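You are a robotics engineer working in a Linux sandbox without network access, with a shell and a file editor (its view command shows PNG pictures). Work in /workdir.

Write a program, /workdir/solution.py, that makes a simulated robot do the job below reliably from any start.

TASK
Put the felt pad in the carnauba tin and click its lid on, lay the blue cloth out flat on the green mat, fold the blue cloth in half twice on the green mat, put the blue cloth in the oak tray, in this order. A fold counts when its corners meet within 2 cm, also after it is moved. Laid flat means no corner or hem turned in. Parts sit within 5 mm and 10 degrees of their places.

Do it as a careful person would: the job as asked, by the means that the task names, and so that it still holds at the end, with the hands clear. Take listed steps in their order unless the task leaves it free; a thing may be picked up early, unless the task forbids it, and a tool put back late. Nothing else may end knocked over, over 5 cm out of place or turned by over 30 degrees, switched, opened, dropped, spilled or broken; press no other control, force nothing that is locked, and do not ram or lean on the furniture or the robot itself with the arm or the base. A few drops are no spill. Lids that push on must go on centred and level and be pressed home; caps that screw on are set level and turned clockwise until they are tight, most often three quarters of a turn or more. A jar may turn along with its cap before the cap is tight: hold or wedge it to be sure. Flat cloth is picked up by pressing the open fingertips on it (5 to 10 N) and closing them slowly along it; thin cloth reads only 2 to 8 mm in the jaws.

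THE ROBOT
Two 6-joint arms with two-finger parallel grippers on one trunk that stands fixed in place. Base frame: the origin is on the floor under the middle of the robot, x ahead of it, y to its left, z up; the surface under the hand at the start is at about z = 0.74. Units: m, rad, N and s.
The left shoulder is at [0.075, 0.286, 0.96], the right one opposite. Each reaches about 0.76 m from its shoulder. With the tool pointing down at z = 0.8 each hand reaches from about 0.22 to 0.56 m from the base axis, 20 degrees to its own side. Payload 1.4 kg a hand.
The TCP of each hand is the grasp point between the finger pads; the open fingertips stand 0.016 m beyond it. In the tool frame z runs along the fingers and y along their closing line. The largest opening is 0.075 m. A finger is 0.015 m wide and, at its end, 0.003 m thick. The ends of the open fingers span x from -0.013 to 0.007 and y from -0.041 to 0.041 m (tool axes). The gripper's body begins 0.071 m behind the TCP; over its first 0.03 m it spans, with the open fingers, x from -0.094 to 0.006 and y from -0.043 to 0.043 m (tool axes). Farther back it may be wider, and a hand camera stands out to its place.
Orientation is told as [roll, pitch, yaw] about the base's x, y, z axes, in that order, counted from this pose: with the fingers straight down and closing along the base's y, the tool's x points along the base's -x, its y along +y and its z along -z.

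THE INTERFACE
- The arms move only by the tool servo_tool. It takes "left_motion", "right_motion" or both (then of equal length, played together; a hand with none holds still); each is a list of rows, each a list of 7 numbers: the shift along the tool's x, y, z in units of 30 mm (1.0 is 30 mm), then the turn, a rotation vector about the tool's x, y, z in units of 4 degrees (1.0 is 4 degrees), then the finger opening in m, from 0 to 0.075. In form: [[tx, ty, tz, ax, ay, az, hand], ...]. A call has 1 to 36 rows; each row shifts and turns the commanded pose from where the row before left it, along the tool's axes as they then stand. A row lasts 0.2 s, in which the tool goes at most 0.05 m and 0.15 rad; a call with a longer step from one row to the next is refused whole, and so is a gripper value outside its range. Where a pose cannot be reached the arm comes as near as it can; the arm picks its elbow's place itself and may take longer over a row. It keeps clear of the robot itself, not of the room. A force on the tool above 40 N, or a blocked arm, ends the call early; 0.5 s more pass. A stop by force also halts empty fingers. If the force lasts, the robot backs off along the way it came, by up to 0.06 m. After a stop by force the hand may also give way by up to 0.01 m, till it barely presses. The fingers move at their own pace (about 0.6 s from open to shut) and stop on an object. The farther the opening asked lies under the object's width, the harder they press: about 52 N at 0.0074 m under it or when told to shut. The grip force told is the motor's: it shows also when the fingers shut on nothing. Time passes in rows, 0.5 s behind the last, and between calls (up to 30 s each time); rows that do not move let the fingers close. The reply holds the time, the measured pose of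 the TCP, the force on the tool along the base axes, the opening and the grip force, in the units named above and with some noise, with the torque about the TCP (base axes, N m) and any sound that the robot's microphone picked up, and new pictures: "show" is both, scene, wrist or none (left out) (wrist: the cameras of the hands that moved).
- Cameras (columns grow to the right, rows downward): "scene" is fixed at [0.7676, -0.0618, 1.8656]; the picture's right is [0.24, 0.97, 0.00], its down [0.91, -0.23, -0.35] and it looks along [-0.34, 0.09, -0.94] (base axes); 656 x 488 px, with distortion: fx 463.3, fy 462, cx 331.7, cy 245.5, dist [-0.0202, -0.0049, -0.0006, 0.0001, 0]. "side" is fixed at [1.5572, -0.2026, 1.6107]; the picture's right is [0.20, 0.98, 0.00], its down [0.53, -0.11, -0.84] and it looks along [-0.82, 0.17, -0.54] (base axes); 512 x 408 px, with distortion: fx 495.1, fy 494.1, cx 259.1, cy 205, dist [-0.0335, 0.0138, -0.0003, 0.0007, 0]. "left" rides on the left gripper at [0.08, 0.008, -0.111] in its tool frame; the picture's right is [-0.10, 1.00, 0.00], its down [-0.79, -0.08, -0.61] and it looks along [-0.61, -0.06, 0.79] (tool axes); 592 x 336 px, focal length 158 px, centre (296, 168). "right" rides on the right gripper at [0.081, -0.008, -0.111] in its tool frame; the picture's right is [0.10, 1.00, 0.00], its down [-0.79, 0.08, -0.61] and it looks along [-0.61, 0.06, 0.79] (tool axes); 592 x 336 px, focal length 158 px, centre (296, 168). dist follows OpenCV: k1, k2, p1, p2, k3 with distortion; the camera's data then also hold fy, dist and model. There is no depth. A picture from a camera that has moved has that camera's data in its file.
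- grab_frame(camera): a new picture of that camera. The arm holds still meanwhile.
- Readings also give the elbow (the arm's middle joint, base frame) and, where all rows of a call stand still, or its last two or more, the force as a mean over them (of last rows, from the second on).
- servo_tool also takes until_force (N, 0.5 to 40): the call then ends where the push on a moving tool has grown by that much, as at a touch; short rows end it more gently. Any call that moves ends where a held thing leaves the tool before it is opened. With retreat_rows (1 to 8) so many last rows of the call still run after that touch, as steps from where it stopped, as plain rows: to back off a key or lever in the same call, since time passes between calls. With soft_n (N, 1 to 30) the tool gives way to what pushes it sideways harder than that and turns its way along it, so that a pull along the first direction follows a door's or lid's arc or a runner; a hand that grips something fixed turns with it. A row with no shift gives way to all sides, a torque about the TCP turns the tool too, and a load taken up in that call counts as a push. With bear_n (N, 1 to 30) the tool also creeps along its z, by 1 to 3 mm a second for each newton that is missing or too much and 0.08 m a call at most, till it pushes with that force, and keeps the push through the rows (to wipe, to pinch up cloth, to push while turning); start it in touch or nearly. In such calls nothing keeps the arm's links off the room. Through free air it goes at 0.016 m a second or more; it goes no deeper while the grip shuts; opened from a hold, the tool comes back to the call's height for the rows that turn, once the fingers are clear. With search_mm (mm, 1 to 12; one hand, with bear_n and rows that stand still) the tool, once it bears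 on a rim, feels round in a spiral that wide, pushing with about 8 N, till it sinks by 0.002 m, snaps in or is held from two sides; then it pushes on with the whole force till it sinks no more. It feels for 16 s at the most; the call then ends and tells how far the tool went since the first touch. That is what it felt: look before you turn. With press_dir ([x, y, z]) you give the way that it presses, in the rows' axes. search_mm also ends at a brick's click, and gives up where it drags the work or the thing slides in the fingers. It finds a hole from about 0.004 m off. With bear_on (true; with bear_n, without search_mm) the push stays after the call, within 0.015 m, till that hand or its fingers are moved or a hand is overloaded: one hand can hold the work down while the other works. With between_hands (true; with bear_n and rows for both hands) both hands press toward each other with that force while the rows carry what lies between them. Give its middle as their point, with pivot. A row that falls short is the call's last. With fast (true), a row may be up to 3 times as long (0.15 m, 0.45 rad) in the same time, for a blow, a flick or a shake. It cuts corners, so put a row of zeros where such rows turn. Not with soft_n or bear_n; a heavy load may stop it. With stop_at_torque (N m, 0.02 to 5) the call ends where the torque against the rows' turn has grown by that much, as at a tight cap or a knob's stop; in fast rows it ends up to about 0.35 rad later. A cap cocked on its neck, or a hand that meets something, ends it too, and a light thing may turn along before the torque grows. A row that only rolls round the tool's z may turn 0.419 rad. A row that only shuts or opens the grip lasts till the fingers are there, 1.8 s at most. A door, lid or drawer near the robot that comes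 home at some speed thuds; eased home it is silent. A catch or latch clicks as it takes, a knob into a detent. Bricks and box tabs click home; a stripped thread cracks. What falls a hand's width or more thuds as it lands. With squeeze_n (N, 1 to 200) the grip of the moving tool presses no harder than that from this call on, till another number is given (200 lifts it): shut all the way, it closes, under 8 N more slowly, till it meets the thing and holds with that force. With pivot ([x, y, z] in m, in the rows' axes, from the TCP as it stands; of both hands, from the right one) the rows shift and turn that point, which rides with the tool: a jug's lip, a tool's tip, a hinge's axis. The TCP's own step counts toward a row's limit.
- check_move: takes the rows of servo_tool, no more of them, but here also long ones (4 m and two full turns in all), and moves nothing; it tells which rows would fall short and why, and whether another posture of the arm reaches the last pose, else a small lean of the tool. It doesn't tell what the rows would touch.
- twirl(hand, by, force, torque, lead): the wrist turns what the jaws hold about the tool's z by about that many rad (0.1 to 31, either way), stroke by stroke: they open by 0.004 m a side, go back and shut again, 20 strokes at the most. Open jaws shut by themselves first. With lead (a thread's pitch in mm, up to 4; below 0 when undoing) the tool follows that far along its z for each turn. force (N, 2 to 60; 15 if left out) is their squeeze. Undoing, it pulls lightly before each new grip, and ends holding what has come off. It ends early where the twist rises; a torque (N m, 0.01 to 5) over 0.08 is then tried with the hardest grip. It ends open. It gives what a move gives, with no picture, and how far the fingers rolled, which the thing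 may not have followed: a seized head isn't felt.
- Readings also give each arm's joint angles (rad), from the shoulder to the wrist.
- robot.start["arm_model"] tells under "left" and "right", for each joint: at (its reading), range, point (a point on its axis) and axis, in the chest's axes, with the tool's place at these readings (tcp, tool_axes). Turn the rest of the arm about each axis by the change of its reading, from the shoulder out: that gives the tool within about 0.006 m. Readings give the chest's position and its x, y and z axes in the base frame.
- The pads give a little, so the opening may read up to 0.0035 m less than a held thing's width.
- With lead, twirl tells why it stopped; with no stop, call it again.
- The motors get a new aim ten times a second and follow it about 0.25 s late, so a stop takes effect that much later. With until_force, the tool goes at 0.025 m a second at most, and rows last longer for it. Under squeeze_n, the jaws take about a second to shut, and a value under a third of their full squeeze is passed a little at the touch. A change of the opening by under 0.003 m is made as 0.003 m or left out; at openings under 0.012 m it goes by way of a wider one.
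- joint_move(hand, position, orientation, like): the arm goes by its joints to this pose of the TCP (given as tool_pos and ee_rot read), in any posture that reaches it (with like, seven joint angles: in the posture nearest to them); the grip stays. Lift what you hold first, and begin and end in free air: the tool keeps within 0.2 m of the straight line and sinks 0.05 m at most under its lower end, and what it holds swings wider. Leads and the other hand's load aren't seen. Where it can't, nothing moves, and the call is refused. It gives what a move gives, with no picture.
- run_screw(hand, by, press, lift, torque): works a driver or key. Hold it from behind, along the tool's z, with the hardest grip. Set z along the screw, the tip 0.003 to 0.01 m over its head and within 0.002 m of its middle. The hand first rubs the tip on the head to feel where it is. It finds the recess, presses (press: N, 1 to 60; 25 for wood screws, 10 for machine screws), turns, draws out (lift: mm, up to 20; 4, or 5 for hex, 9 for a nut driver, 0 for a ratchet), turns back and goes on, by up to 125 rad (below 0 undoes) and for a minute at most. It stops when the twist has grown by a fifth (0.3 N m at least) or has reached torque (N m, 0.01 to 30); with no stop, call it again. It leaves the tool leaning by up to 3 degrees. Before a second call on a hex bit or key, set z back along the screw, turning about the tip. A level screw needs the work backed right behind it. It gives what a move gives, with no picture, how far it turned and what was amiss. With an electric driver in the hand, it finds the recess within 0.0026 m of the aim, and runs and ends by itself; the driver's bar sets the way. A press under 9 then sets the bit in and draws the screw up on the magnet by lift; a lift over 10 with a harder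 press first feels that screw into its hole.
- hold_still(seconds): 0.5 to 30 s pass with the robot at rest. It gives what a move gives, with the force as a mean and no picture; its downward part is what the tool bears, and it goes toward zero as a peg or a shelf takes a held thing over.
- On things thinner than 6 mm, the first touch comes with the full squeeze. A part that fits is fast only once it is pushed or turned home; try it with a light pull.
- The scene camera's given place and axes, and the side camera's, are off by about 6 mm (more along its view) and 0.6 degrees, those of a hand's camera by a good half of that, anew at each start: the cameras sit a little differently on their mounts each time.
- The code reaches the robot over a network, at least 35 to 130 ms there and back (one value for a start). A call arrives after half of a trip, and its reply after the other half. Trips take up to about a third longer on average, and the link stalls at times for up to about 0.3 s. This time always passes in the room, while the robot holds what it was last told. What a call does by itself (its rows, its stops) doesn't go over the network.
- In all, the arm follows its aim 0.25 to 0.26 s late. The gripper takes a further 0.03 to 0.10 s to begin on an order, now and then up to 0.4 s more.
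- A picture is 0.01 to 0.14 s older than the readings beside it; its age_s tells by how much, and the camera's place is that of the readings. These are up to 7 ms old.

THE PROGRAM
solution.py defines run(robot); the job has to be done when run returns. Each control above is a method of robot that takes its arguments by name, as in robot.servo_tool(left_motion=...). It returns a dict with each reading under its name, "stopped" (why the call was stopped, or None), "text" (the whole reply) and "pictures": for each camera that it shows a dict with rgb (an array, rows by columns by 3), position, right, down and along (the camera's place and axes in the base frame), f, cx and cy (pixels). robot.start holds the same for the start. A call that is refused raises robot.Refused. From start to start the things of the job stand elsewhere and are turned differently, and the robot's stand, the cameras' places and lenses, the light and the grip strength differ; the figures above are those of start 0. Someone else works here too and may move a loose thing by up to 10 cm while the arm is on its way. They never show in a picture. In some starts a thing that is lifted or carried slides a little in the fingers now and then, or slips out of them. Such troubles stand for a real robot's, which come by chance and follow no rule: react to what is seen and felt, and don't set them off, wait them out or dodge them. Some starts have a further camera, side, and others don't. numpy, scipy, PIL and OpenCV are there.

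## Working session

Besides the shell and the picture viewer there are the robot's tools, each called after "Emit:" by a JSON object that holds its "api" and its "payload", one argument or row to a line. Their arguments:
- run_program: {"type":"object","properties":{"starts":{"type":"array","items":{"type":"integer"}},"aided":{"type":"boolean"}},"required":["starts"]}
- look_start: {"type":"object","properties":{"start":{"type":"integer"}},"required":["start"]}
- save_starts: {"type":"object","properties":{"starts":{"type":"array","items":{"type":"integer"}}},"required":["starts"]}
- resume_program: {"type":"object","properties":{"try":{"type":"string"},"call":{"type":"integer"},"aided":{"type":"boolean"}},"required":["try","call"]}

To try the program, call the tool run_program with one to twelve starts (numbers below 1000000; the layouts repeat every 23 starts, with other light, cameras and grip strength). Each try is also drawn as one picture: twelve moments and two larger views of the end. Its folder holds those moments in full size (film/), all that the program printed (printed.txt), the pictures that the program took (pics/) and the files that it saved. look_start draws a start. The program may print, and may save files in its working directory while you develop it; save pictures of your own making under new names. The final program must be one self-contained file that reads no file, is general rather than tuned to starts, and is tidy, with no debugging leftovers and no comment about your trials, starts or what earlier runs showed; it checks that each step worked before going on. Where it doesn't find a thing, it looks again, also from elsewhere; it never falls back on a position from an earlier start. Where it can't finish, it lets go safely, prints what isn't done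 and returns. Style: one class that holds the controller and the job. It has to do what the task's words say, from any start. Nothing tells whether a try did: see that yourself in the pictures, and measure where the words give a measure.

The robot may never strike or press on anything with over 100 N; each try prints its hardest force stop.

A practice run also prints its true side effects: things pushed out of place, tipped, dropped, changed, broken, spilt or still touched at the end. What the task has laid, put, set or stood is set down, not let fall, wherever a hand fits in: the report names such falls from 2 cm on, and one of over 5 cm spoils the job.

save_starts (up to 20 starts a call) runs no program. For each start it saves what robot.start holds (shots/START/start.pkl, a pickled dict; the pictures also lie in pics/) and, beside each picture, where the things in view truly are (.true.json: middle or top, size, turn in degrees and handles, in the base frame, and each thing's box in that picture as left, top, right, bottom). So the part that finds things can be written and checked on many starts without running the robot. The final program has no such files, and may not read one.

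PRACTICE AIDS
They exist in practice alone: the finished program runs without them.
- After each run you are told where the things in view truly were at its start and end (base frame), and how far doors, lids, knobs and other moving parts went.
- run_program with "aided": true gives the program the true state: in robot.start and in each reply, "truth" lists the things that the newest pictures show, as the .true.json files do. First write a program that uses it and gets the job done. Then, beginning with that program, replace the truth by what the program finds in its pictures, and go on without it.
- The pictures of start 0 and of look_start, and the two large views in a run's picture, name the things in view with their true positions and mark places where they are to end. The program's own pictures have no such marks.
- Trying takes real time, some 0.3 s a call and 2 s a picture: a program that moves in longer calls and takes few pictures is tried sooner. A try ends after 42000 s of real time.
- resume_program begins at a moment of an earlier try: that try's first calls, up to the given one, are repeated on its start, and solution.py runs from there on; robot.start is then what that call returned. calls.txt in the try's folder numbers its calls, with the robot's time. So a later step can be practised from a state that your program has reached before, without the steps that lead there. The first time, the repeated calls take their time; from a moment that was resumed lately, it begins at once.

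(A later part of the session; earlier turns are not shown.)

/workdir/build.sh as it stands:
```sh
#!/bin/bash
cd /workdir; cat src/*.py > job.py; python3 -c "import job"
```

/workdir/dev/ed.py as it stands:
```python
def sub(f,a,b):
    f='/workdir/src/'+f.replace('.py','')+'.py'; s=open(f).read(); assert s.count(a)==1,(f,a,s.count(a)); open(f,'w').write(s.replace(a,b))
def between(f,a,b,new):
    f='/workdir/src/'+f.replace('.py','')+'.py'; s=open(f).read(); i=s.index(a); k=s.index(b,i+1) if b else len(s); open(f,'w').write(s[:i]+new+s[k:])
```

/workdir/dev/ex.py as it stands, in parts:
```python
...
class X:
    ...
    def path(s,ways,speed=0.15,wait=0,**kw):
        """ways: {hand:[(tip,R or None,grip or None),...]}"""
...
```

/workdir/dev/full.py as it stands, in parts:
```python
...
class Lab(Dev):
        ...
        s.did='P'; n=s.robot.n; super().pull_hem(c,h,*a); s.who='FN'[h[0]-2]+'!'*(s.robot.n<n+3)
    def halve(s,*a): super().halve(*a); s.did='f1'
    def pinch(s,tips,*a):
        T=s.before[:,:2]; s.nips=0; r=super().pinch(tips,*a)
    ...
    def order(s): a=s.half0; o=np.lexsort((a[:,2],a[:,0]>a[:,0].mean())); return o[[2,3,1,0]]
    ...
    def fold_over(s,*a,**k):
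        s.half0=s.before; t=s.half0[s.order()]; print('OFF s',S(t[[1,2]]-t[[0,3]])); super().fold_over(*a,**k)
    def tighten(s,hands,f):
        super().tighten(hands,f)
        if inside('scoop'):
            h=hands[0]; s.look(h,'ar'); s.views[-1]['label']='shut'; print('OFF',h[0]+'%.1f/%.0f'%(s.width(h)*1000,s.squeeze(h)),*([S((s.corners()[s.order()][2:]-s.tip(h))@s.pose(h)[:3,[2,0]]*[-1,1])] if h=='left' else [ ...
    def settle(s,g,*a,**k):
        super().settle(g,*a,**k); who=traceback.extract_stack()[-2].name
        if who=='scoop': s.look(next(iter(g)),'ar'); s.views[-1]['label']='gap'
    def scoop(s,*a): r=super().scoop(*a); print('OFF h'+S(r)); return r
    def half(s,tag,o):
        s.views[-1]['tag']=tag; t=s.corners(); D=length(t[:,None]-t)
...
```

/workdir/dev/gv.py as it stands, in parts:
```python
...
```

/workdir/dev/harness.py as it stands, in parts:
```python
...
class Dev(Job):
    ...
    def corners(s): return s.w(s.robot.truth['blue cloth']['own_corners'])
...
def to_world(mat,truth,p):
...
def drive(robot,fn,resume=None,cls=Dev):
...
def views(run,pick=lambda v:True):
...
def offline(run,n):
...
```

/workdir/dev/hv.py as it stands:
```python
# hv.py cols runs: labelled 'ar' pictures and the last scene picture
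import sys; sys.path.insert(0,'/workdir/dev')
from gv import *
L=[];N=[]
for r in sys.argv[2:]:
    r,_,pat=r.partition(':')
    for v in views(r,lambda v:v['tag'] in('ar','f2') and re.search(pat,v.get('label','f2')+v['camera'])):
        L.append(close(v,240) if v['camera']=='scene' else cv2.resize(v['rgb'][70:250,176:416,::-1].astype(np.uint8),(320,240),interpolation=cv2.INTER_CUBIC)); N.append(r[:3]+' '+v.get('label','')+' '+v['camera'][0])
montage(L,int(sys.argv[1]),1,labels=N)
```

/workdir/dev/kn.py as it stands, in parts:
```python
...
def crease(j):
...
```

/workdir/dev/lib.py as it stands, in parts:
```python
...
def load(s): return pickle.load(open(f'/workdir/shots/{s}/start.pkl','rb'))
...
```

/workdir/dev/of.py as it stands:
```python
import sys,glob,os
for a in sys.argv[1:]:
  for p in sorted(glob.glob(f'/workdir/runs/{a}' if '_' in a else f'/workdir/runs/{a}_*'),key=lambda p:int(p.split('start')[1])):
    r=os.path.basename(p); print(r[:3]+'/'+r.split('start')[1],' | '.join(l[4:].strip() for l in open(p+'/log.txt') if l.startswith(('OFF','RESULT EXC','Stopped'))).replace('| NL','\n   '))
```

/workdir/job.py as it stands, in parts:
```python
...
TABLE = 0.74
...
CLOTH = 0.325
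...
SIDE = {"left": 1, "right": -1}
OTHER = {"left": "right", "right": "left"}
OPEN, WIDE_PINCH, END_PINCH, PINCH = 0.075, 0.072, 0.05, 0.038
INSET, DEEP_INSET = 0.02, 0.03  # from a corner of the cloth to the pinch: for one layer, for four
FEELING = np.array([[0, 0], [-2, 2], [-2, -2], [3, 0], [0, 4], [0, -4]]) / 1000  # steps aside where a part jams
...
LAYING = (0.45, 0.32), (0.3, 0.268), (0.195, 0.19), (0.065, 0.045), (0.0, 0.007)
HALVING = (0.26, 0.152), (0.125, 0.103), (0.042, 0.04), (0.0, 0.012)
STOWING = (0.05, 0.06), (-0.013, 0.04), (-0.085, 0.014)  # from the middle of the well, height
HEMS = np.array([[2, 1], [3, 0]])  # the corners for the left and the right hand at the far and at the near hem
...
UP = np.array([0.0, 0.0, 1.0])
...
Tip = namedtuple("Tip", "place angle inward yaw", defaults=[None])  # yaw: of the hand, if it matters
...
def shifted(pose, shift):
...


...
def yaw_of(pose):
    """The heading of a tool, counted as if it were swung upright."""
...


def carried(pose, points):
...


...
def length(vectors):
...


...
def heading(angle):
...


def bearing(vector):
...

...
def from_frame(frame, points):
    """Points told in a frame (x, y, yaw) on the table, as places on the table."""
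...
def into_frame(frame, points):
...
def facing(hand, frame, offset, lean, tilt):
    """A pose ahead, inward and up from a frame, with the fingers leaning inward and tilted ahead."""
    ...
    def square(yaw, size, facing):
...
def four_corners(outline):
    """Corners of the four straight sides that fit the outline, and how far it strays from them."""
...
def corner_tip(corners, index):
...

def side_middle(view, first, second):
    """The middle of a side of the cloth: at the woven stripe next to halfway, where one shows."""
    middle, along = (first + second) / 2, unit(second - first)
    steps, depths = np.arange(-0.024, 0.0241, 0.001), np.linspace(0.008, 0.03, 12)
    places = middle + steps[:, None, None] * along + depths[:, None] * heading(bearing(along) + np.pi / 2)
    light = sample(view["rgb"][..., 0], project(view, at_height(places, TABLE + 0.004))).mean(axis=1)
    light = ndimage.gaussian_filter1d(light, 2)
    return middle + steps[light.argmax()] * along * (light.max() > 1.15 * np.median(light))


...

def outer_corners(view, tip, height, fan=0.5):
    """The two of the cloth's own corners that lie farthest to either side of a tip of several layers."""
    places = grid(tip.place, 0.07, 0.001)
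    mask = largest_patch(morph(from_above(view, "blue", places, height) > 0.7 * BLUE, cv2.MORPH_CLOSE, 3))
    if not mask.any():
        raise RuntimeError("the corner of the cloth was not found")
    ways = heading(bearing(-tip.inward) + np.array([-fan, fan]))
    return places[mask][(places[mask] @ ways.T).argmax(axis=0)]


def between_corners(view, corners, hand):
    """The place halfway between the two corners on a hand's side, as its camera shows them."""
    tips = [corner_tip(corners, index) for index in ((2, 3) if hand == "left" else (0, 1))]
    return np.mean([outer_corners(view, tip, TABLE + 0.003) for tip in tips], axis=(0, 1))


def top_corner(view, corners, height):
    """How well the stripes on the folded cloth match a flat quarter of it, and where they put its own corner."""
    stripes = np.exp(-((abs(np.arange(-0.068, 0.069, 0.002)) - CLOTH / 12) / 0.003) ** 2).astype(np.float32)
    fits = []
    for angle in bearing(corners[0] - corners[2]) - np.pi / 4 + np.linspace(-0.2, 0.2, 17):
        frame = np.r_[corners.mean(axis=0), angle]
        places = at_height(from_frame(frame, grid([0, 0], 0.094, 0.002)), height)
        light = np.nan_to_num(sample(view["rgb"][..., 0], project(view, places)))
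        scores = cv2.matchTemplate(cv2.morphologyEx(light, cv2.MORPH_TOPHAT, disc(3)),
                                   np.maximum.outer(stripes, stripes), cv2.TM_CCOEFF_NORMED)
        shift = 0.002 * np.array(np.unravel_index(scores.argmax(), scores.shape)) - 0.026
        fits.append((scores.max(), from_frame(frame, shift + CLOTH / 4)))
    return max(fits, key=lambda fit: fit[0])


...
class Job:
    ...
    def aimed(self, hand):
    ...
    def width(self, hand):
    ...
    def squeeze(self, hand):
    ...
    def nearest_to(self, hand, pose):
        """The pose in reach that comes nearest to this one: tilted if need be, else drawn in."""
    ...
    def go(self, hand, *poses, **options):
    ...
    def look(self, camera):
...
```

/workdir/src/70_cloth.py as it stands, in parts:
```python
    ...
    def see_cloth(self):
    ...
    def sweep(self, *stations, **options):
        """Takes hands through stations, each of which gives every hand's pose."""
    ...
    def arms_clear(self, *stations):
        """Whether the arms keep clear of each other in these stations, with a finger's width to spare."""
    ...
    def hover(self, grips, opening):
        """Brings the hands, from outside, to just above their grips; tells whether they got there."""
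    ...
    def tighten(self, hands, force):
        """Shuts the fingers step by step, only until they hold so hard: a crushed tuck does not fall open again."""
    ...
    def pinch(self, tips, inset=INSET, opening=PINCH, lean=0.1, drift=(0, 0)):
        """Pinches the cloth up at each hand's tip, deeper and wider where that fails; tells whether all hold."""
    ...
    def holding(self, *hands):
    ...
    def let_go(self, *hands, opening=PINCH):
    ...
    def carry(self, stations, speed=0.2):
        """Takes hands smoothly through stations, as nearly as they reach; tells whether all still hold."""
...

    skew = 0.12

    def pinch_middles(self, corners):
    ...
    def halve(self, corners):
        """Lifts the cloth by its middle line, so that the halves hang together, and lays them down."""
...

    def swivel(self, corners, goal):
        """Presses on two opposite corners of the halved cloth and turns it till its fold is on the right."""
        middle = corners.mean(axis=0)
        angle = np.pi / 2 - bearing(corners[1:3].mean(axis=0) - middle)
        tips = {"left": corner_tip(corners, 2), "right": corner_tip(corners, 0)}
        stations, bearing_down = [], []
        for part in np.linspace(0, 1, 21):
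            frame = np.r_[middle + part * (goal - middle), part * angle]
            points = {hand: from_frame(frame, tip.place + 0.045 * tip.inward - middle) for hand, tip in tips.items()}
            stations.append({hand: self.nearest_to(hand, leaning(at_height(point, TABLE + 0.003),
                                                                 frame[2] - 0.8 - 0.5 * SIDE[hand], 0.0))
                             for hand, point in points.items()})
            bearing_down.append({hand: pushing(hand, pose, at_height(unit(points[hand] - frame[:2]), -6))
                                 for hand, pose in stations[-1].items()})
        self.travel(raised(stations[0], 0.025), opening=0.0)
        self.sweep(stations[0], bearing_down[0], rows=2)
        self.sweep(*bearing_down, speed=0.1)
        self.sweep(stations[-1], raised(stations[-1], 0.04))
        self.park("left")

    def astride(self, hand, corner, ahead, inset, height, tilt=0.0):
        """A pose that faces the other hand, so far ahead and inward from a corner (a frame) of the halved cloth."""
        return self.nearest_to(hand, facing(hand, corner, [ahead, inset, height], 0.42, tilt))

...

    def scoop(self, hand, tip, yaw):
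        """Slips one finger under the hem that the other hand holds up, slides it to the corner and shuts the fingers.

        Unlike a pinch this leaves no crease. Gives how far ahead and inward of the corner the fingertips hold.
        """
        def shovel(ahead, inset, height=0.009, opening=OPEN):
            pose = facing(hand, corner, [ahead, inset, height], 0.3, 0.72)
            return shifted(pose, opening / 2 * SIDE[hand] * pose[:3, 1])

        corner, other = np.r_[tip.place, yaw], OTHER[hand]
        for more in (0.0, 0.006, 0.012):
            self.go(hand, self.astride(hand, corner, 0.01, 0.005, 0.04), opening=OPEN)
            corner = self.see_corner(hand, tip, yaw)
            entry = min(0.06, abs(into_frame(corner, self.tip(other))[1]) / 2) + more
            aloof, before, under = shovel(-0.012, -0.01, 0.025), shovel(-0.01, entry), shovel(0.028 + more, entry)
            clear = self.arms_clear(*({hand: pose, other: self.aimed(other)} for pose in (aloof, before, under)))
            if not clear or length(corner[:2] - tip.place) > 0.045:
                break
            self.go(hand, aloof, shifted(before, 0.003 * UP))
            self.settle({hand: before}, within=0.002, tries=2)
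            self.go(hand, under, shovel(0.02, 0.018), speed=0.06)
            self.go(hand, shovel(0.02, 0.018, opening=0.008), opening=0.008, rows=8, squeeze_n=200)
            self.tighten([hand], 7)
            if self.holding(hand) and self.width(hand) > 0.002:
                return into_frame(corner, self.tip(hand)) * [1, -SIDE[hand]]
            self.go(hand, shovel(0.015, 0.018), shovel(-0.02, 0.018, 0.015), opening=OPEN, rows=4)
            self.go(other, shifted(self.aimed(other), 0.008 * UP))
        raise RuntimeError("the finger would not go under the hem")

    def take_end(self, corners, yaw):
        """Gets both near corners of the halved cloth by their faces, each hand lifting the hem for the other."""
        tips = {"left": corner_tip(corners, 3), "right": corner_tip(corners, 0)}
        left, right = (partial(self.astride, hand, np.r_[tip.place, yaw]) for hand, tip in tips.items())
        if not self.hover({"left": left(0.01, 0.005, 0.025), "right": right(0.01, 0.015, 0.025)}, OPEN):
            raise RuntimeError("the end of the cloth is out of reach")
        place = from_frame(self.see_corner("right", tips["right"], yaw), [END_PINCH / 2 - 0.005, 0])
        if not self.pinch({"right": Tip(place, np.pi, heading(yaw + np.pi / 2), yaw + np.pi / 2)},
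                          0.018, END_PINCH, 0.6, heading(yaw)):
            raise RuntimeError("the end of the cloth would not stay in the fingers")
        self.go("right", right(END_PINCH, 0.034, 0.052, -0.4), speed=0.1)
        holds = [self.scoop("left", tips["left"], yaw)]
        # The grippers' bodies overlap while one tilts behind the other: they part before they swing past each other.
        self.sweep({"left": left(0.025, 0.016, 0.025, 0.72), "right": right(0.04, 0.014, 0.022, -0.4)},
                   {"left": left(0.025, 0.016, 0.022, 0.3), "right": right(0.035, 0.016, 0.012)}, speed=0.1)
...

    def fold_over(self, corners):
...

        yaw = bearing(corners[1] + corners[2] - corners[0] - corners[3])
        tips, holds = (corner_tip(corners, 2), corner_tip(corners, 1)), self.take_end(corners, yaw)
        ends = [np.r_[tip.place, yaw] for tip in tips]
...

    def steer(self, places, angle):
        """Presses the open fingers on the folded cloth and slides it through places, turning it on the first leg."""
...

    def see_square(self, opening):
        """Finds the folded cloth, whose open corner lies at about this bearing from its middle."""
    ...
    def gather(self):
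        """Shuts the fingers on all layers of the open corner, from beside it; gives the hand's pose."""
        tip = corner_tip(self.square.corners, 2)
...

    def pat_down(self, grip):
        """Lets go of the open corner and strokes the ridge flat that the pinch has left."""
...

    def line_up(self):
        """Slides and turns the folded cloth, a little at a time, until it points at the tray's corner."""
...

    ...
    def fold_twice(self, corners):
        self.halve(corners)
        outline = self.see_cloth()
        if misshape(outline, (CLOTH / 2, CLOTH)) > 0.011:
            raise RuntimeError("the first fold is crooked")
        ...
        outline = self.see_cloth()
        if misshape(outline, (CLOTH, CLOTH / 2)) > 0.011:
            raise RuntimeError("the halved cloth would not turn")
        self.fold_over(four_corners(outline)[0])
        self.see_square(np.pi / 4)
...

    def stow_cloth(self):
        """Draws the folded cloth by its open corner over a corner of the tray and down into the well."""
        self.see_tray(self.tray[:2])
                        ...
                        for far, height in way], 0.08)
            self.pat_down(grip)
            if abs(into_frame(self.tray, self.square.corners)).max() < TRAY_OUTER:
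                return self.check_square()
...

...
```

View /workdir/view/m.png

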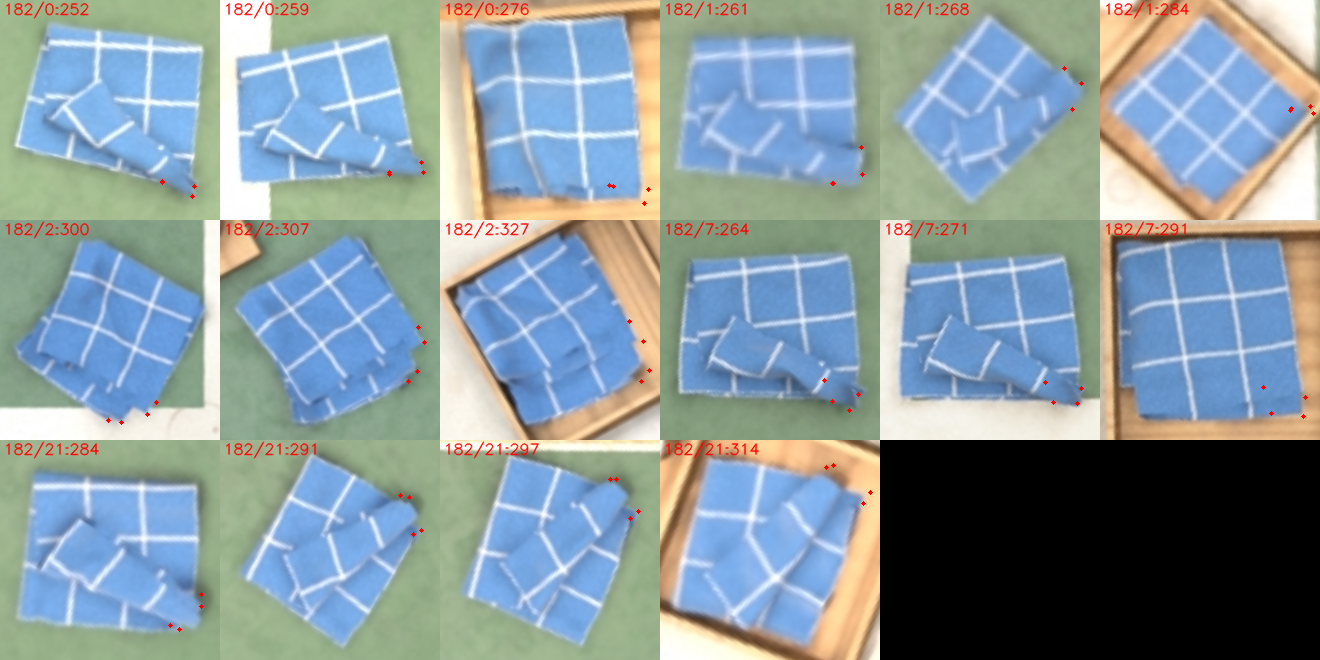

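```bash
cd /workdir && cat > dev/hook.py <<'EOF'
import sys; sys.path.insert(0,'/workdir/dev')
from harness import *
def box(P,z0=-.087,z1=-.117):
    g=np.array(list(product(np.linspace(-.094,.006,11),np.linspace(-.043,.043,9),np.linspace(z0,z1,4))))
    return carried(P,g)
r=sys.argv[1]
S=pickle.load(open(f'/workdir/runs/{r}/states.pkl','rb'))
for n in range(int(sys.argv[2]),int(sys.argv[3])):
    j=offline(r,n); out=[]
    for f in (j.pose,j.aimed):
        P={h:f(h) for h in SIDE}
        d=length(box(P['left'])[:,None]-box(P['right'])).min()
        out.append(' '.join('%s%s l%.2f t%.2f y%.2f'%(h[0],P[h][:3,3],np.arcsin(-SIDE[h]*P[h][1,2]),np.arctan2(P[h][0,2],-P[h][2,2]),yaw_of(P[h])) for h in SIDE)+' d%.0f'%(d*1000))
    print(n,out[0],'F',np.round(j.reading['left_wrist_force']),np.round(j.reading['right_wrist_force'])); print('   ',out[1])
EOF
python dev/hook.py 182_start0 242 251; sed -n '/^#225/,/^#236/p' runs/182_start0/log.txt | cut -c1-150
```

```text
242 l[0.319 0.061 0.786] l0.38 t-0.37 y-1.61 r[ 0.304 -0.022  0.754] l0.23 t0.75 y1.57 d47 F [ 0.  0. -1.] [-0. -0.  1.]
    l[0.313 0.059 0.785] l0.38 t-0.39 y-1.61 r[ 0.302 -0.023  0.752] l0.22 t0.74 y1.57 d47
243 l[0.319 0.061 0.786] l0.38 t-0.37 y-1.61 r[ 0.304 -0.022  0.754] l0.23 t0.75 y1.57 d47 F [ 0.  0. -1.] [-0. -0.  1.]
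    l[0.313 0.059 0.785] l0.38 t-0.39 y-1.61 r[ 0.302 -0.023  0.752] l0.22 t0.74 y1.57 d47
244 l[0.318 0.066 0.782] l0.41 t-0.41 y-1.62 r[ 0.308 -0.032  0.786] l0.39 t0.77 y1.62 d47 F [-2. -2. -0.] [ 1.  3. -2.]
    l[0.321 0.078 0.78 ] l0.38 t-0.39 y-1.61 r[ 0.305 -0.049  0.78 ] l0.34 t0.75 y1.62 d54
245 l[0.485 0.059 0.815] l0.46 t0.06 y-1.61 r[ 0.426 -0.042  0.815] l0.46 t-0.04 y1.56 d10 F [ 7.  1. -2.] [-10.  -2.   2.]
    l[0.458 0.056 0.81 ] l0.42 t-0.05 y-1.68 r[ 0.45  -0.061  0.81 ] l0.42 t0.05 y1.46 d17
246 l[0.485 0.059 0.815] l0.46 t0.06 y-1.61 r[ 0.426 -0.042  0.815] l0.46 t-0.04 y1.56 d10 F [ 7.  1. -2.] [-10.  -2.   2.]
    l[0.458 0.056 0.81 ] l0.42 t-0.05 y-1.68 r[ 0.45  -0.061  0.81 ] l0.42 t0.05 y1.46 d17
247 l[0.485 0.059 0.815] l0.46 t0.06 y-1.61 r[ 0.426 -0.042  0.815] l0.46 t-0.04 y1.56 d10 F [ 7.  1. -2.] [-10.  -2.   2.]
    l[0.458 0.056 0.81 ] l0.42 t-0.05 y-1.68 r[ 0.45  -0.061  0.81 ] l0.42 t0.05 y1.46 d17
248 l[0.58  0.049 0.768] l0.51 t0.18 y-1.59 r[ 0.517 -0.048  0.765] l0.47 t-0.06 y1.62 d12 F [ 7.  2. -2.] [-13.  -2.   2.]
    l[0.549 0.036 0.758] l0.47 t0.06 y-1.71 r[ 0.545 -0.081  0.758] l0.42 t0.05 y1.46 d22
249 l[0.563 0.037 0.764] l0.49 t0.10 y-1.71 r[ 0.558 -0.084  0.764] l0.44 t0.09 y1.47 d29 F [-2.  0.  0.] [2. 1. 0.]
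    l[0.561 0.035 0.762] l0.49 t0.09 y-1.72 r[ 0.557 -0.083  0.762] l0.43 t0.09 y1.46 d26
250 l[0.566 0.035 0.797] l0.50 t0.13 y-1.72 r[ 0.559 -0.084  0.797] l0.45 t0.12 y1.47 d31 F [ 2. -1. -1.] [ 5.  1. -0.]
    l[0.565 0.035 0.8  ] l0.51 t0.13 y-1.72 r[ 0.561 -0.083  0.8  ] l0.45 t0.13 y1.47 d30
#225 t352+2.3 scoop l[0.322 0.058 0.772] F[ 0  0 -1] w75.0 g0 
#226 t354+2.7 scoop l[0.299 0.06  0.754] F[1 0 2] w8.3 g0 
#227 t356+1.6 sweep l[0.299 0.06  0.753] F[ 1 -1  0] w5.1 g1 
#228 t358+1.5 sweep l[0.299 0.059 0.754] F[1 0 0] w2.9 g8 
OFF l2.9/8 [[28,19],[24,20]]
OFF h[24,20]
#230 t360+2.0 sweep l[0.302 0.072 0.764] F[0 1 0] w2.9 g8 r[ 0.305 -0.038  0.756] F[1 0 0] w5.0 g3 
#231 t361+1.2 take_end r[ 0.277 -0.047  0.753] F[2 1 0] w75.0 g0 
#232 t362+1.6 sweep l[0.312 0.06  0.786] F[-2  1  0] w2.9 g7 r[ 0.274 -0.07   0.779] F[1 1 0] w75.0 g0 
#233 t363+0.8 scoop r[ 0.275 -0.058  0.781] F[ 0 -1  1] w75.0 g0 
#236 t366+2.4 scoop r[0.302 0.009 0.777] F[ 0 -1  1] w75.0 g0 
```

```bash
cd /workdir && grep -n -B6 -A1 "OFF r1.7/46" runs/182_start20/log.txt | head -9 | cut -c1-150; python dev/hv.py 4 182_start20 182_start0:'gap|shut'
```

```text
185-#219 t343+2.2 scoop r[ 0.33  -0.072  0.776] F[ 0 -1  1] w74.8 g0 
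186-#220 t344+1.0 settle r[ 0.33  -0.072  0.773] F[1 0 0] w74.8 g0 
187-#222 t346+2.0 scoop r[ 0.358 -0.097  0.772] F[ 0  1 -1] w74.8 g0 
188-#223 t348+2.7 scoop r[ 0.337 -0.096  0.754] F[ 0 -1  0] w8.4 g0 
189-#224 t350+1.4 sweep r[ 0.336 -0.096  0.753] F[1 0 0] w4.2 g0 
190-#225 t351+0.8 sweep r[ 0.336 -0.096  0.753] F[0 1 0] w1.7 g46 
191:OFF r1.7/46
192-#227 t353+2.2 scoop r[ 0.322 -0.095  0.779] F[ 1  0 -2] w75.0 g0 
--
```

View /workdir/view/m.png

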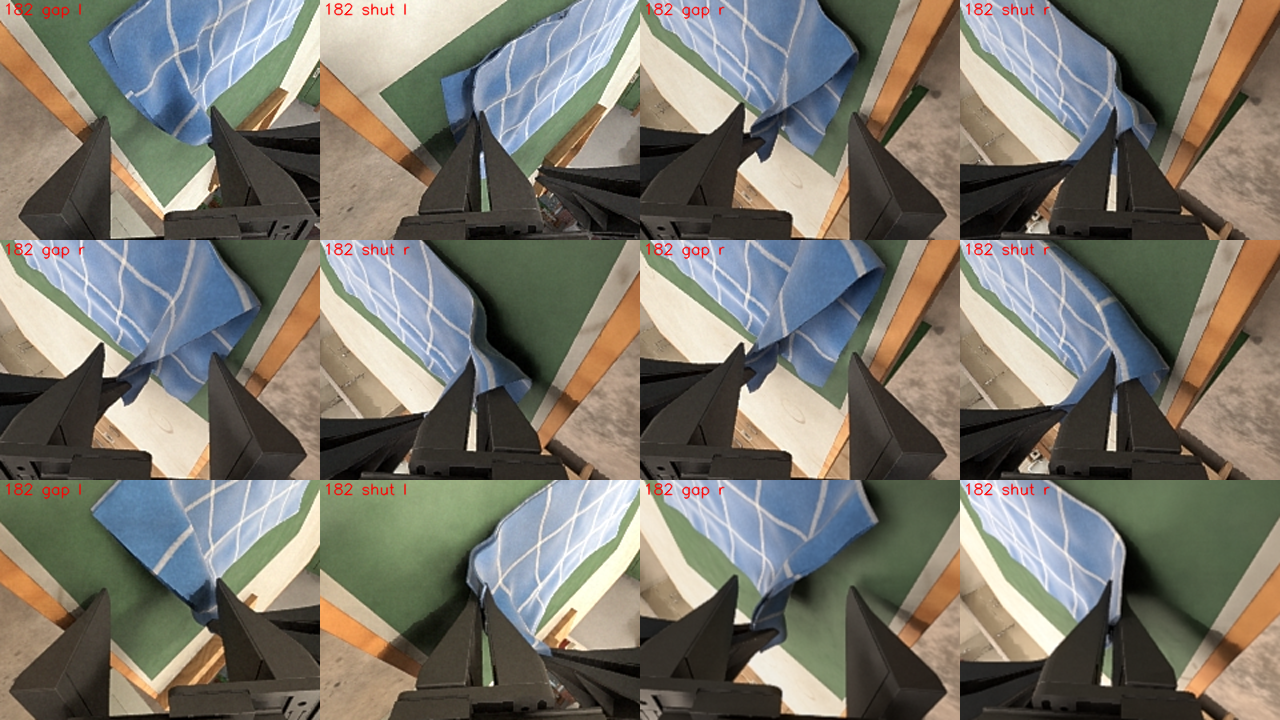

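```bash
cd /workdir && cp -r src src_old_182 && cat > dev/e.py <<'EOF'
from ed import *
f='70_cloth.py'
between(f,'    skew = 0.12\n','    def swivel','')
between(f,'    def astride','    def steer','''    def astride(self, hand, corner, ahead, inset, height, tilt=0.0, lean=0.45):
        """A pose that faces the other hand, so far ahead and inward from a corner (a frame) of the cloth."""
        return self.nearest_to(hand, facing(hand, corner, [ahead, inset, height], lean, tilt))

    def see_corner(self, hand, tip, yaw):
        return np.r_[outer_corners(self.look(hand), tip, TABLE + 0.004, 0.15).mean(axis=0), yaw]

    def scoop(self, hand, tip, yaw, thickness):
        """Slips one finger under the hem that the other hand holds up, slides it to the corner and shuts the fingers.

        Unlike a pinch this leaves no crease. Gives how far ahead and inward of the corner the fingertips hold.
        """
        def shovel(ahead, inset, height=0.009, opening=OPEN):
            pose = facing(hand, corner, [ahead, inset, height], 0.3, 0.72)
            return shifted(pose, opening / 2 * SIDE[hand] * pose[:3, 1])

        corner, other = np.r_[tip.place, yaw], OTHER[hand]
        for more in (0.0, 0.006, 0.012):
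            self.go(hand, self.astride(hand, corner, 0.01, 0.0, 0.04), opening=OPEN)
            corner = self.see_corner(hand, tip, yaw)
            span = abs(into_frame(corner, self.tip(other))[1])
            entry = max(span - 0.06, span / 2) + more
            aloof, before, under = shovel(-0.012, -0.01, 0.025), shovel(-0.01, entry), shovel(0.028 + more, entry)
            clear = self.arms_clear(*({hand: pose, other: self.aimed(other)} for pose in (aloof, before, under)))
            if not clear or length(corner[:2] - tip.place) > 0.045:
                break
            self.go(hand, aloof, shifted(before, 0.003 * UP))
            self.settle({hand: before}, within=0.002, tries=2)
            way = np.linspace([0.028 + more, entry], [0.02, 0.018], 2 + int(entry / 0.07))
            self.go(hand, *(shovel(*place) for place in way), speed=0.06)
            self.go(hand, shovel(0.02, 0.018, opening=0.008), opening=0.008, rows=8, squeeze_n=200)
            self.tighten([hand], 7)
            if self.holding(hand) and self.width(hand) > thickness:
                return into_frame(corner, self.tip(hand)) * [1, -SIDE[hand]]
            self.go(hand, shovel(0.015, 0.018), shovel(-0.02, 0.018, 0.015), opening=OPEN, rows=4)
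            self.go(other, shifted(self.aimed(other), 0.008 * UP))
        raise RuntimeError("the finger would not go under the hem")

    def take_end(self, corners, yaw, thickness):
        """Gets both near corners of the cloth by their faces, each hand lifting the hem for the other.

        The grippers' bodies overlap while one tilts behind the other: they lean apart before they swing past.
        """
        tips = {"left": corner_tip(corners, 3), "right": corner_tip(corners, 0)}
        wide = length(corners[0] - corners[3]) > 0.75 * CLOTH
        lifted = Tip((corners[0] + corners[3]) / 2, np.pi, heading(yaw)) if wide else tips["right"]
        left, right, lifter = (partial(self.astride, hand, np.r_[tip.place, yaw])
                               for hand, tip in [*tips.items(), ("right", lifted)])
        if not self.hover({"left": left(0.01, 0.0, 0.025), "right": lifter(0.01, 0.015, 0.025)}, OPEN):
            raise RuntimeError("the end of the cloth is out of reach")
        place = from_frame(self.see_corner("right", lifted, yaw), [END_PINCH / 2 - 0.005, 0])
        if not self.pinch({"right": Tip(place, np.pi, heading(yaw + np.pi / 2), yaw + np.pi / 2)},
                          0.018, END_PINCH, APART, heading(yaw)):
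            raise RuntimeError("the end of the cloth would not stay in the fingers")
        self.go("right", lifter(END_PINCH, 0.034, 0.052, -0.4), speed=0.1)
        holds = [self.scoop("left", tips["left"], yaw, thickness)]
        self.sweep(*({"left": left(0.025, 0.016, 0.024, tilt, APART), "right": lifter(*place, APART)}
                     for tilt, *place in ((0.72, 0.04, 0.014, 0.022, -0.4), (0.3, 0.035, 0.016, 0.012, 0))), speed=0.1)
        self.go("right", lifter(0.01, 0.016, 0.015, 0, APART), opening=OPEN, rows=3)
        self.sweep({"left": left(0.04, 0.035, 0.045, -0.35), "right": lifter(0.01, -0.01, 0.04)}, speed=0.12)
        holds.append(self.scoop("right", tips["right"], yaw, thickness))
        self.sweep({"left": left(0.045, 0.016, 0.04, -0.35, APART), "right": right(0.04, 0.016, 0.04, 0.72, APART)},
                   speed=0.1)
        return holds

    def fold_over(self, corners, thickness):
        """Lays the near end of the cloth, which reads more than this thickness in the jaws, on the far end."""
        def station(back, height, lean=0.45):
            return {hand: self.astride(hand, end, -back - ahead, inset, height, lean=lean)
                    for hand, end, (ahead, inset) in zip(SIDE, ends, holds)}

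        yaw = bearing(corners[3] - corners[0]) - np.pi / 2
        tips, holds = (corner_tip(corners, 2), corner_tip(corners, 1)), self.take_end(corners, yaw, thickness)
        ends = [np.r_[tip.place, yaw] for tip in tips]
        if not self.carry([station(0.24, 0.06, APART), station(0.18, 0.075, APART), station(0.12, 0.07)], 0.1):
            raise RuntimeError("the end of the cloth would not stay in the fingers")
        ends = [self.see_corner(hand, tip, yaw) for hand, tip in zip(SIDE, tips)]
        self.carry([station(0.018, 0.035), station(0.006, 0.018)], 0.1)
        self.settle(station(0.006, 0.018), within=0.002, tries=2)
        self.sweep(station(-0.006, 0.022), opening=0.04, rows=3)
        self.sweep(station(-0.01, 0.06))

''')
sub(f,'        self.halve(corners)\n','        self.fold_over(corners, ONE_LAYER)\n')
sub(f,'self.fold_over(four_corners(outline)[0])','self.fold_over(four_corners(outline)[0], TWO_LAYERS)')
sub('10_head','HALVING = (0.26, 0.152), (0.125, 0.103), (0.042, 0.04), (0.0, 0.012)\n','')
sub('10_head','INSET, DEEP_INSET','ONE_LAYER, TWO_LAYERS = 0.0008, 0.00235  # the least that cloth reads in the jaws\nAPART = 0.62  # the lean at which two hands that face each other keep their bodies clear\nINSET, DEEP_INSET')
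between('42_cloth_vision','def side_middle','def outer_corners','')
between('42_cloth_vision','def between_corners','def top_corner','')
s=open('full.py').read()
s=s.replace("    def halve(s,*a): super().halve(*a); s.did='f1'\n","")
s=s.replace("""        s.half0=s.before; t=s.half0[s.order()]; print('OFF s',S(t[[1,2]]-t[[0,3]])); super().fold_over(*a,**k)""",
"""        s.half0=s.before; t=s.half0[s.order()]; s.one=a[1]==ONE_LAYER
        if not s.one: print('OFF s',S(t[[1,2]]-t[[0,3]]))
        super().fold_over(*a,**k)
        if s.one: s.did='f1'""")
s=s.replace("*([S((s.corners()[s.order()][2:]-s.tip(h))@s.pose(h)[:3,[2,0]]*[-1,1])] if h=='left' else []))","*[S((c-s.tip(h))@s.pose(h)[:3,[2,0]]*[-1,1]) for c in s.corners()[s.order()] if length(c-s.tip(h))<.075])")
open('full.py','w').write(s)
EOF
cd dev && python e.py && cd .. && ./build.sh && cat > solution.py <<'EOF'
import sys; sys.path.insert(0,'/workdir/dev')
from full import *
def exp(j): j.__dict__.pop('did',None); j.fold_twice(four_corners(j.see_cloth())[0])
def run(robot): drive(robot,exp,resume=('171_start21',216),cls=Once)
EOF
sed -i "s/v\['tag'\] in('ar','f2')/v['tag'] in('ar','f1','f2')/" dev/hv.py
```

```text
(no output)
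```

Emit:
{"api": "resume_program", "payload": {
  "try": "171_start21",
  "call": 216,
  "aided": true
}}

```text
start 21: the program ran to its end; ended at 521 s after 112 calls; force stops 0; side effects: none; picture: runs/183_start21/film.png
truly, at the start (base frame, m): felt pad middle [0.504, -0.333, 0.757], turned -21.0 degrees; carnauba tin lid middle [0.517, -0.482, 0.765], turned -111.0 degrees; blue cloth middle [0.523, 0.199, 0.757], its own corners [[0.497, 0.255, 0.741], [0.431, 0.195, 0.761], [0.625, 0.15, 0.743], [0.619, 0.284, 0.741]], 26% lying open; green mat top [0.52, -0.08, 0.74], turned -90.0 degrees; oak tray top [0.531, -0.32, 0.748], turned -21.0 degrees; carnauba wax tin middle [0.428, -0.448, 0.769], turned -21.0 degrees; oak tray middle [0.516, -0.359, 0.756], turned -21.0 degrees
truly, at the end (base frame, m): carnauba tin lid middle [0.43, -0.527, 0.787], turned -54.0 degrees; blue cloth middle [0.559, -0.021, 0.745], its own corners [[0.647, 0.043, 0.746], [0.638, 0.054, 0.741], [0.636, 0.045, 0.762], [0.638, 0.044, 0.762]], 26% lying open; green mat top [0.52, -0.08, 0.74], turned -90.0 degrees; oak tray top [0.532, -0.399, 0.748], turned -21.0 degrees; carnauba wax tin middle [0.43, -0.527, 0.769], turned -21.0 degrees; oak tray middle [0.517, -0.438, 0.756], turned -21.0 degrees
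 real 379 cpu 2
```

```bash
cd /workdir; python dev/of.py 183 | sed 's/ | / /g'; grep -c "passed its limit" runs/183*/log.txt; python dev/hv.py 5 183_start21
```

```text
183/21 NL #217 t359 z[9,1,2,2] 0.95 l2.9/9 [26,6] h[25,19] r2.7/9 [25,21] h[25,18] f1 #268 [[-2,-13,17],[-10,-8,7]] m11 sw #275  m4 s [[8,-10,7],[13,-2,15]] l2.9/8 [20,14] [27,21] h[24,19] r3.0/8 h[26,21] #328 saw 22 n89 s[-1,3] =14/23 [[10,-10,5],[1,-10,21],[-1,-9,21]]
0
```

View /workdir/view/m.png

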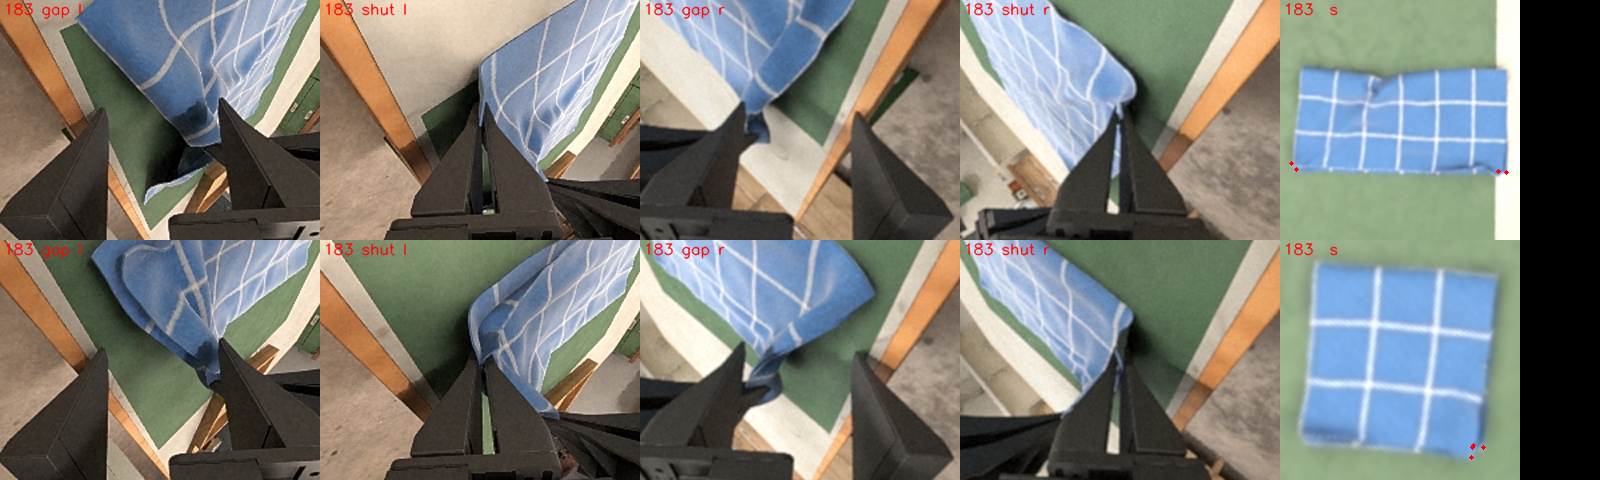

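```bash
cd /workdir && sed -n '/^#259/,/^#276/p;/^#260/,/^#275/p' runs/182_start0/log.txt | uniq | cut -c1-120; cat > /tmp/a.py <<'EOF'
import sys; sys.path.insert(0,'/workdir/dev')
from harness import *
for r,n in (('182_start0',262),('182_start7',275),('182_start21',299),('182_start1',270)):
    j=offline(r,n); print(r,j.tray,j.entry,j.square.corners.round(3).tolist())
    for v in views(r,lambda v:v['tag']=='f2'): t=v['truth']; print('  ',v['n'],to_world(v['mat'],t,t['oak tray floor']['top']),to_world(v['mat'],t,t['blue cloth']['own_corners'])[:2].round(3).tolist())
print(t['blue cloth'],t['oak tray floor'],t['oak tray'])
EOF
python /tmp/a.py
```

```text
#260 t415+4.1 hover r[ 0.505 -0.225  0.792] F[1 1 1] w74.5 g0 
#261 t415+0.8 sweep r[ 0.504 -0.225  0.761] F[-1  0  1] w74.5 g0 
#262 t416+1.0 settle r[ 0.504 -0.227  0.756] F[-2  0  0] w74.5 g0 
#263 t418+1.5 sweep r[ 0.505 -0.226  0.74 ] F[1 0 6] w74.5 g0 
#264 t421+3.1 sweep r[ 0.505 -0.226  0.74 ] F[0 1 5] w13.0 g3 
#265 t422+0.9 gather r[ 0.506 -0.225  0.742] F[4 0 0] w12.7 g2 
#266 t423+1.2 sweep r[ 0.505 -0.227  0.742] F[1 1 1] w8.4 g4 
#267 t425+1.5 sweep r[ 0.505 -0.227  0.742] F[0 0 2] w6.5 g10 
#268 t426+1.0 sweep r[ 0.505 -0.227  0.743] F[-1  0  1] w5.6 g27 
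OFF w5.6
#269 t433+7.0 sweep r[ 0.288 -0.478  0.754] F[1 1 1] w5.6 g26 
#270 t434+1.6 pat_down r[ 0.288 -0.478  0.754] F[-1  0  1] w50.3 g0 
#271 t435+1.0 pat_down r[ 0.283 -0.476  0.795] F[-1  2  0] w50.3 g0 
#272 t436+1.2 pat_down r[ 0.312 -0.447  0.794] F[-1  1  0] w7.6 g0 
#273 t439+2.8 pat_down r[ 0.281 -0.491  0.755] F[1 0 4] w7.6 g1 
#274 t440+1.0 pat_down r[ 0.276 -0.492  0.792] F[ 2  0 -1] w7.6 g0 
#275 t444+4.3 park r[ 0.181 -0.551  0.976] F[ 1 -1  0] w75.0 g0 
182_start0 [ 0.339 -0.412  0.087] 0.7853981633974483 [[0.608, -0.058], [0.458, -0.091], [0.486, -0.25], [0.618, -0.248]]
   252 [ 0.342 -0.409  0.748] [[0.603, 0.047, 0.742], [0.602, 0.047, 0.743]]
   259 [ 0.342 -0.409  0.748] [[0.61, -0.088, 0.742], [0.608, -0.088, 0.743]]
   276 [ 0.342 -0.409  0.748] [[0.389, -0.396, 0.749], [0.388, -0.4, 0.75]]
182_start7 [ 0.392 -0.45   0.017] 0.7853981633974483 [[0.689, -0.118], [0.542, -0.131], [0.553, -0.293], [0.685, -0.304]]
   264 [ 0.393 -0.451  0.748] [[0.608, 0.066, 0.741], [0.587, 0.058, 0.743]]
   271 [ 0.393 -0.451  0.748] [[0.692, -0.146, 0.741], [0.672, -0.154, 0.743]]
   291 [ 0.393 -0.451  0.748] [[0.452, -0.409, 0.749], [0.426, -0.418, 0.75]]
182_start21 [ 0.518 -0.381 -1.937] 3.9269908169872414 [[0.337, 0.016], [0.294, -0.129], [0.449, -0.178], [0.507, -0.049]]
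   284 [ 0.517 -0.38   0.748] [[0.645, 0.056, 0.741], [0.641, 0.047, 0.751]]
   291 [ 0.517 -0.38   0.748] [[0.465, 0.069, 0.741], [0.47, 0.06, 0.754]]
   297 [ 0.517 -0.38   0.748] [[0.357, 0.011, 0.742], [0.364, 0.002, 0.756]]
   314 [ 0.517 -0.38   0.748] [[0.479, -0.3, 0.749], [0.49, -0.307, 0.761]]
182_start1 [ 0.505 -0.49  -2.286] 3.9269908169872414 [[0.475, -0.043], [0.383, -0.164], [0.502, -0.272], [0.605, -0.181]]
   261 [ 0.505 -0.488  0.748] [[0.646, 0.026, 0.741], [0.646, 0.027, 0.746]]
   268 [ 0.505 -0.488  0.748] [[0.495, -0.063, 0.741], [0.495, -0.063, 0.747]]
   284 [ 0.505 -0.488  0.748] [[0.51, -0.389, 0.749], [0.512, -0.39, 0.751]]
{'name': 'blue cloth', 'centre': [0.501, -0.479, 0.752], 'corners': [[0.499, -0.595, 0.758], [0.619, -0.47, 0.754], [0.51, -0.354, 0.749], [0.391, -0.476, 0.75]], 'top_z': 0.762, 'own_corners': [[0.504, -0.381, 0.749], [0.506, -0.382, 0.751], [0.51, -0.354, 0.749], [0.502, -0.358, 0.756]], 'lies_open': 0.29} {'name': 'oak tray', 'top': [0.499, -0.48, 0.748], 'size': [0.208, 0.208], 'yaw': -41.0} {'name': 'oak tray', 'centre': [0.472, -0.512, 0.756], 'size': [0.228, 0.312, 0.032], 'yaw': -41.0, 'tilt': 0, 'foot_top_z': [0.74, 0.772]}
```

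```bash
cd /workdir && cat > dev/e.py <<'EOF'
from ed import *
f='70_cloth.py'
sub(f,'def scoop(self, hand, tip, yaw, thickness)','def scoop(self, hand, tip, yaw)')
sub(f,' and self.width(hand) > thickness','')
sub(f,'def take_end(self, corners, yaw, thickness)','def take_end(self, corners, yaw)')
sub(f,'tips["left"], yaw, thickness)','tips["left"], yaw)')
sub(f,'tips["right"], yaw, thickness)','tips["right"], yaw)')
sub(f,'''    def fold_over(self, corners, thickness):
        """Lays the near end of the cloth, which reads more than this thickness in the jaws, on the far end."""''','''    lay = (0.006, 0.018, 0.04, 0.012)

    def fold_over(self, corners):
        """Lays the near end of the cloth on the far end."""''')
sub(f,'self.take_end(corners, yaw, thickness)','self.take_end(corners, yaw)')
between(f,'        self.carry([station(0.018, 0.035)','    def steer','''        back, height, opening, drift = self.lay
        self.carry([station(back + 0.012, height + 0.017), station(back, height)], 0.1)
        self.settle(station(back, height), within=0.002, tries=2)
        self.sweep(station(back - drift, height + 0.004), opening=opening, rows=3)
        self.sweep(station(back - drift - 0.004, 0.06))

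''')
sub(f,'self.fold_over(corners, ONE_LAYER)','self.fold_over(corners)')
sub(f,', TWO_LAYERS)',')')
sub(f,'(CLOTH / 2, CLOTH)) > 0.011','(CLOTH / 2, CLOTH)) > 0.013')
sub(f,'(CLOTH, CLOTH / 2)) > 0.011','(CLOTH, CLOTH / 2)) > 0.013')
sub('10_head','ONE_LAYER, TWO_LAYERS = 0.0008, 0.00235  # the least that cloth reads in the jaws\n','')
between(f,'    def pat_down','    def line_up','')
sub(f,'            self.pat_down(grip)\n','''            self.let_go("right", opening=0.05)
            self.see_square(bearing(back))
''')
sub(f,'all layers of the open corner','all layers of the closed corner')
sub(f,'by its open corner over','by its closed corner over')
s=open('full.py').read()
s=s.replace("s.one=a[1]==ONE_LAYER","s.one=length(a[0][0]-a[0][3])>.24")
s=s.replace("""        if who=='scoop': s.look""","""        if who=='fold_over':
            for h in SIDE: s.look(h,'ar'); s.views[-1]['label']='lay'
            t=s.corners()[s.order()]; print('OFF e',S([e[:2]-t[length(t[:2,:2]-e[:2]).argmin(),:2] for e in s.seen[-2:][:1+s.one]]),'t%.1f'%np.arctan2(s.pose('left')[0,2],-s.pose('left')[2,2]))
        if who=='scoop': s.look""")
s=s.replace("    def scoop(s,*a): r=super().scoop(*a); print('OFF h'+S(r)); return r\n","    def see_corner(s,*a): r=super().see_corner(*a); s.seen=s.__dict__.get('seen',[])[-1:]+[r]; return r\n")
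s=s.replace("h[0]+'%.1f/%.0f'%(s.width(h)*1000,s.squeeze(h))","h[0]+'%.0f'%(s.squeeze(h))")
open('full.py','w').write(s)
EOF
cd dev && python e.py && cd .. && ./build.sh && cat > solution.py <<'EOF'
import sys; sys.path.insert(0,'/workdir/dev')
from full import *
class X(Once): lay=(0.012,0.03,OPEN,0.0)
def exp(j): j.__dict__.pop('did',None); j.fold_twice(four_corners(j.see_cloth())[0]); j.stow_cloth()
def run(robot): drive(robot,exp,resume=('171_start21',216),cls=X)
EOF
```

```text
(no output)
```

Emit:
{"api": "resume_program", "payload": {
  "try": "171_start21",
  "call": 216,
  "aided": true
}}

```text
start 21: the program ran to its end; ended at 416 s after 44 calls; force stops 0; side effects: polishing cloth is still touched; picture: runs/184_start21/film.png
truly, at the start (base frame, m): felt pad middle [0.504, -0.333, 0.757], turned -21.0 degrees; carnauba tin lid middle [0.517, -0.482, 0.765], turned -111.0 degrees; blue cloth middle [0.523, 0.199, 0.757], its own corners [[0.497, 0.255, 0.741], [0.431, 0.195, 0.761], [0.625, 0.15, 0.743], [0.619, 0.284, 0.741]], 26% lying open; green mat top [0.52, -0.08, 0.74], turned -90.0 degrees; oak tray top [0.531, -0.32, 0.748], turned -21.0 degrees; carnauba wax tin middle [0.428, -0.448, 0.769], turned -21.0 degrees; oak tray middle [0.516, -0.359, 0.756], turned -21.0 degrees
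truly, at the end (base frame, m): carnauba tin lid middle [0.43, -0.527, 0.787], turned -54.0 degrees; blue cloth middle [0.497, -0.035, 0.749], its own corners [[0.479, -0.216, 0.804], [0.622, -0.168, 0.741], [0.614, 0.154, 0.741], [0.322, 0.02, 0.741]], 69% lying open; green mat top [0.52, -0.08, 0.74], turned -90.0 degrees; oak tray top [0.532, -0.399, 0.748], turned -21.0 degrees; oak tray middle [0.517, -0.438, 0.756], turned -21.0 degrees; carnauba wax tin middle [0.43, -0.527, 0.769], turned -21.0 degrees
EXC RuntimeError('the end of the cloth would not stay in the fingers') real 113 cpu 1
```

```bash
cd /workdir; python dev/of.py 184 | sed 's/ | / /g'; grep -c "passed its limit" runs/184*/log.txt; python dev/hv.py 4 184_start21:'lay|f2'
```

```text
184/21 NL #217 t359 z[9,1,2,2] 0.95 l14 [26,18] r4 [21,41] the end of the cloth would not stay in the fingers LT EXC RuntimeError('the end of the cloth would not stay in the fingers')
0Traceback (most recent call last):
  File "/workdir/dev/hv.py", line 9, in <module>
    montage(L,int(sys.argv[1]),1,labels=N)
    ~~~~~~~^^^^^^^^^^^^^^^^^^^^^^^^^^^^^^^
  File "/workdir/dev/mont.py", line 5, in montage
    h=max(i.shape[0] for i in ims); w=max(i.shape[1] for i in ims)
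ValueError: max() iterable argument is empty
```

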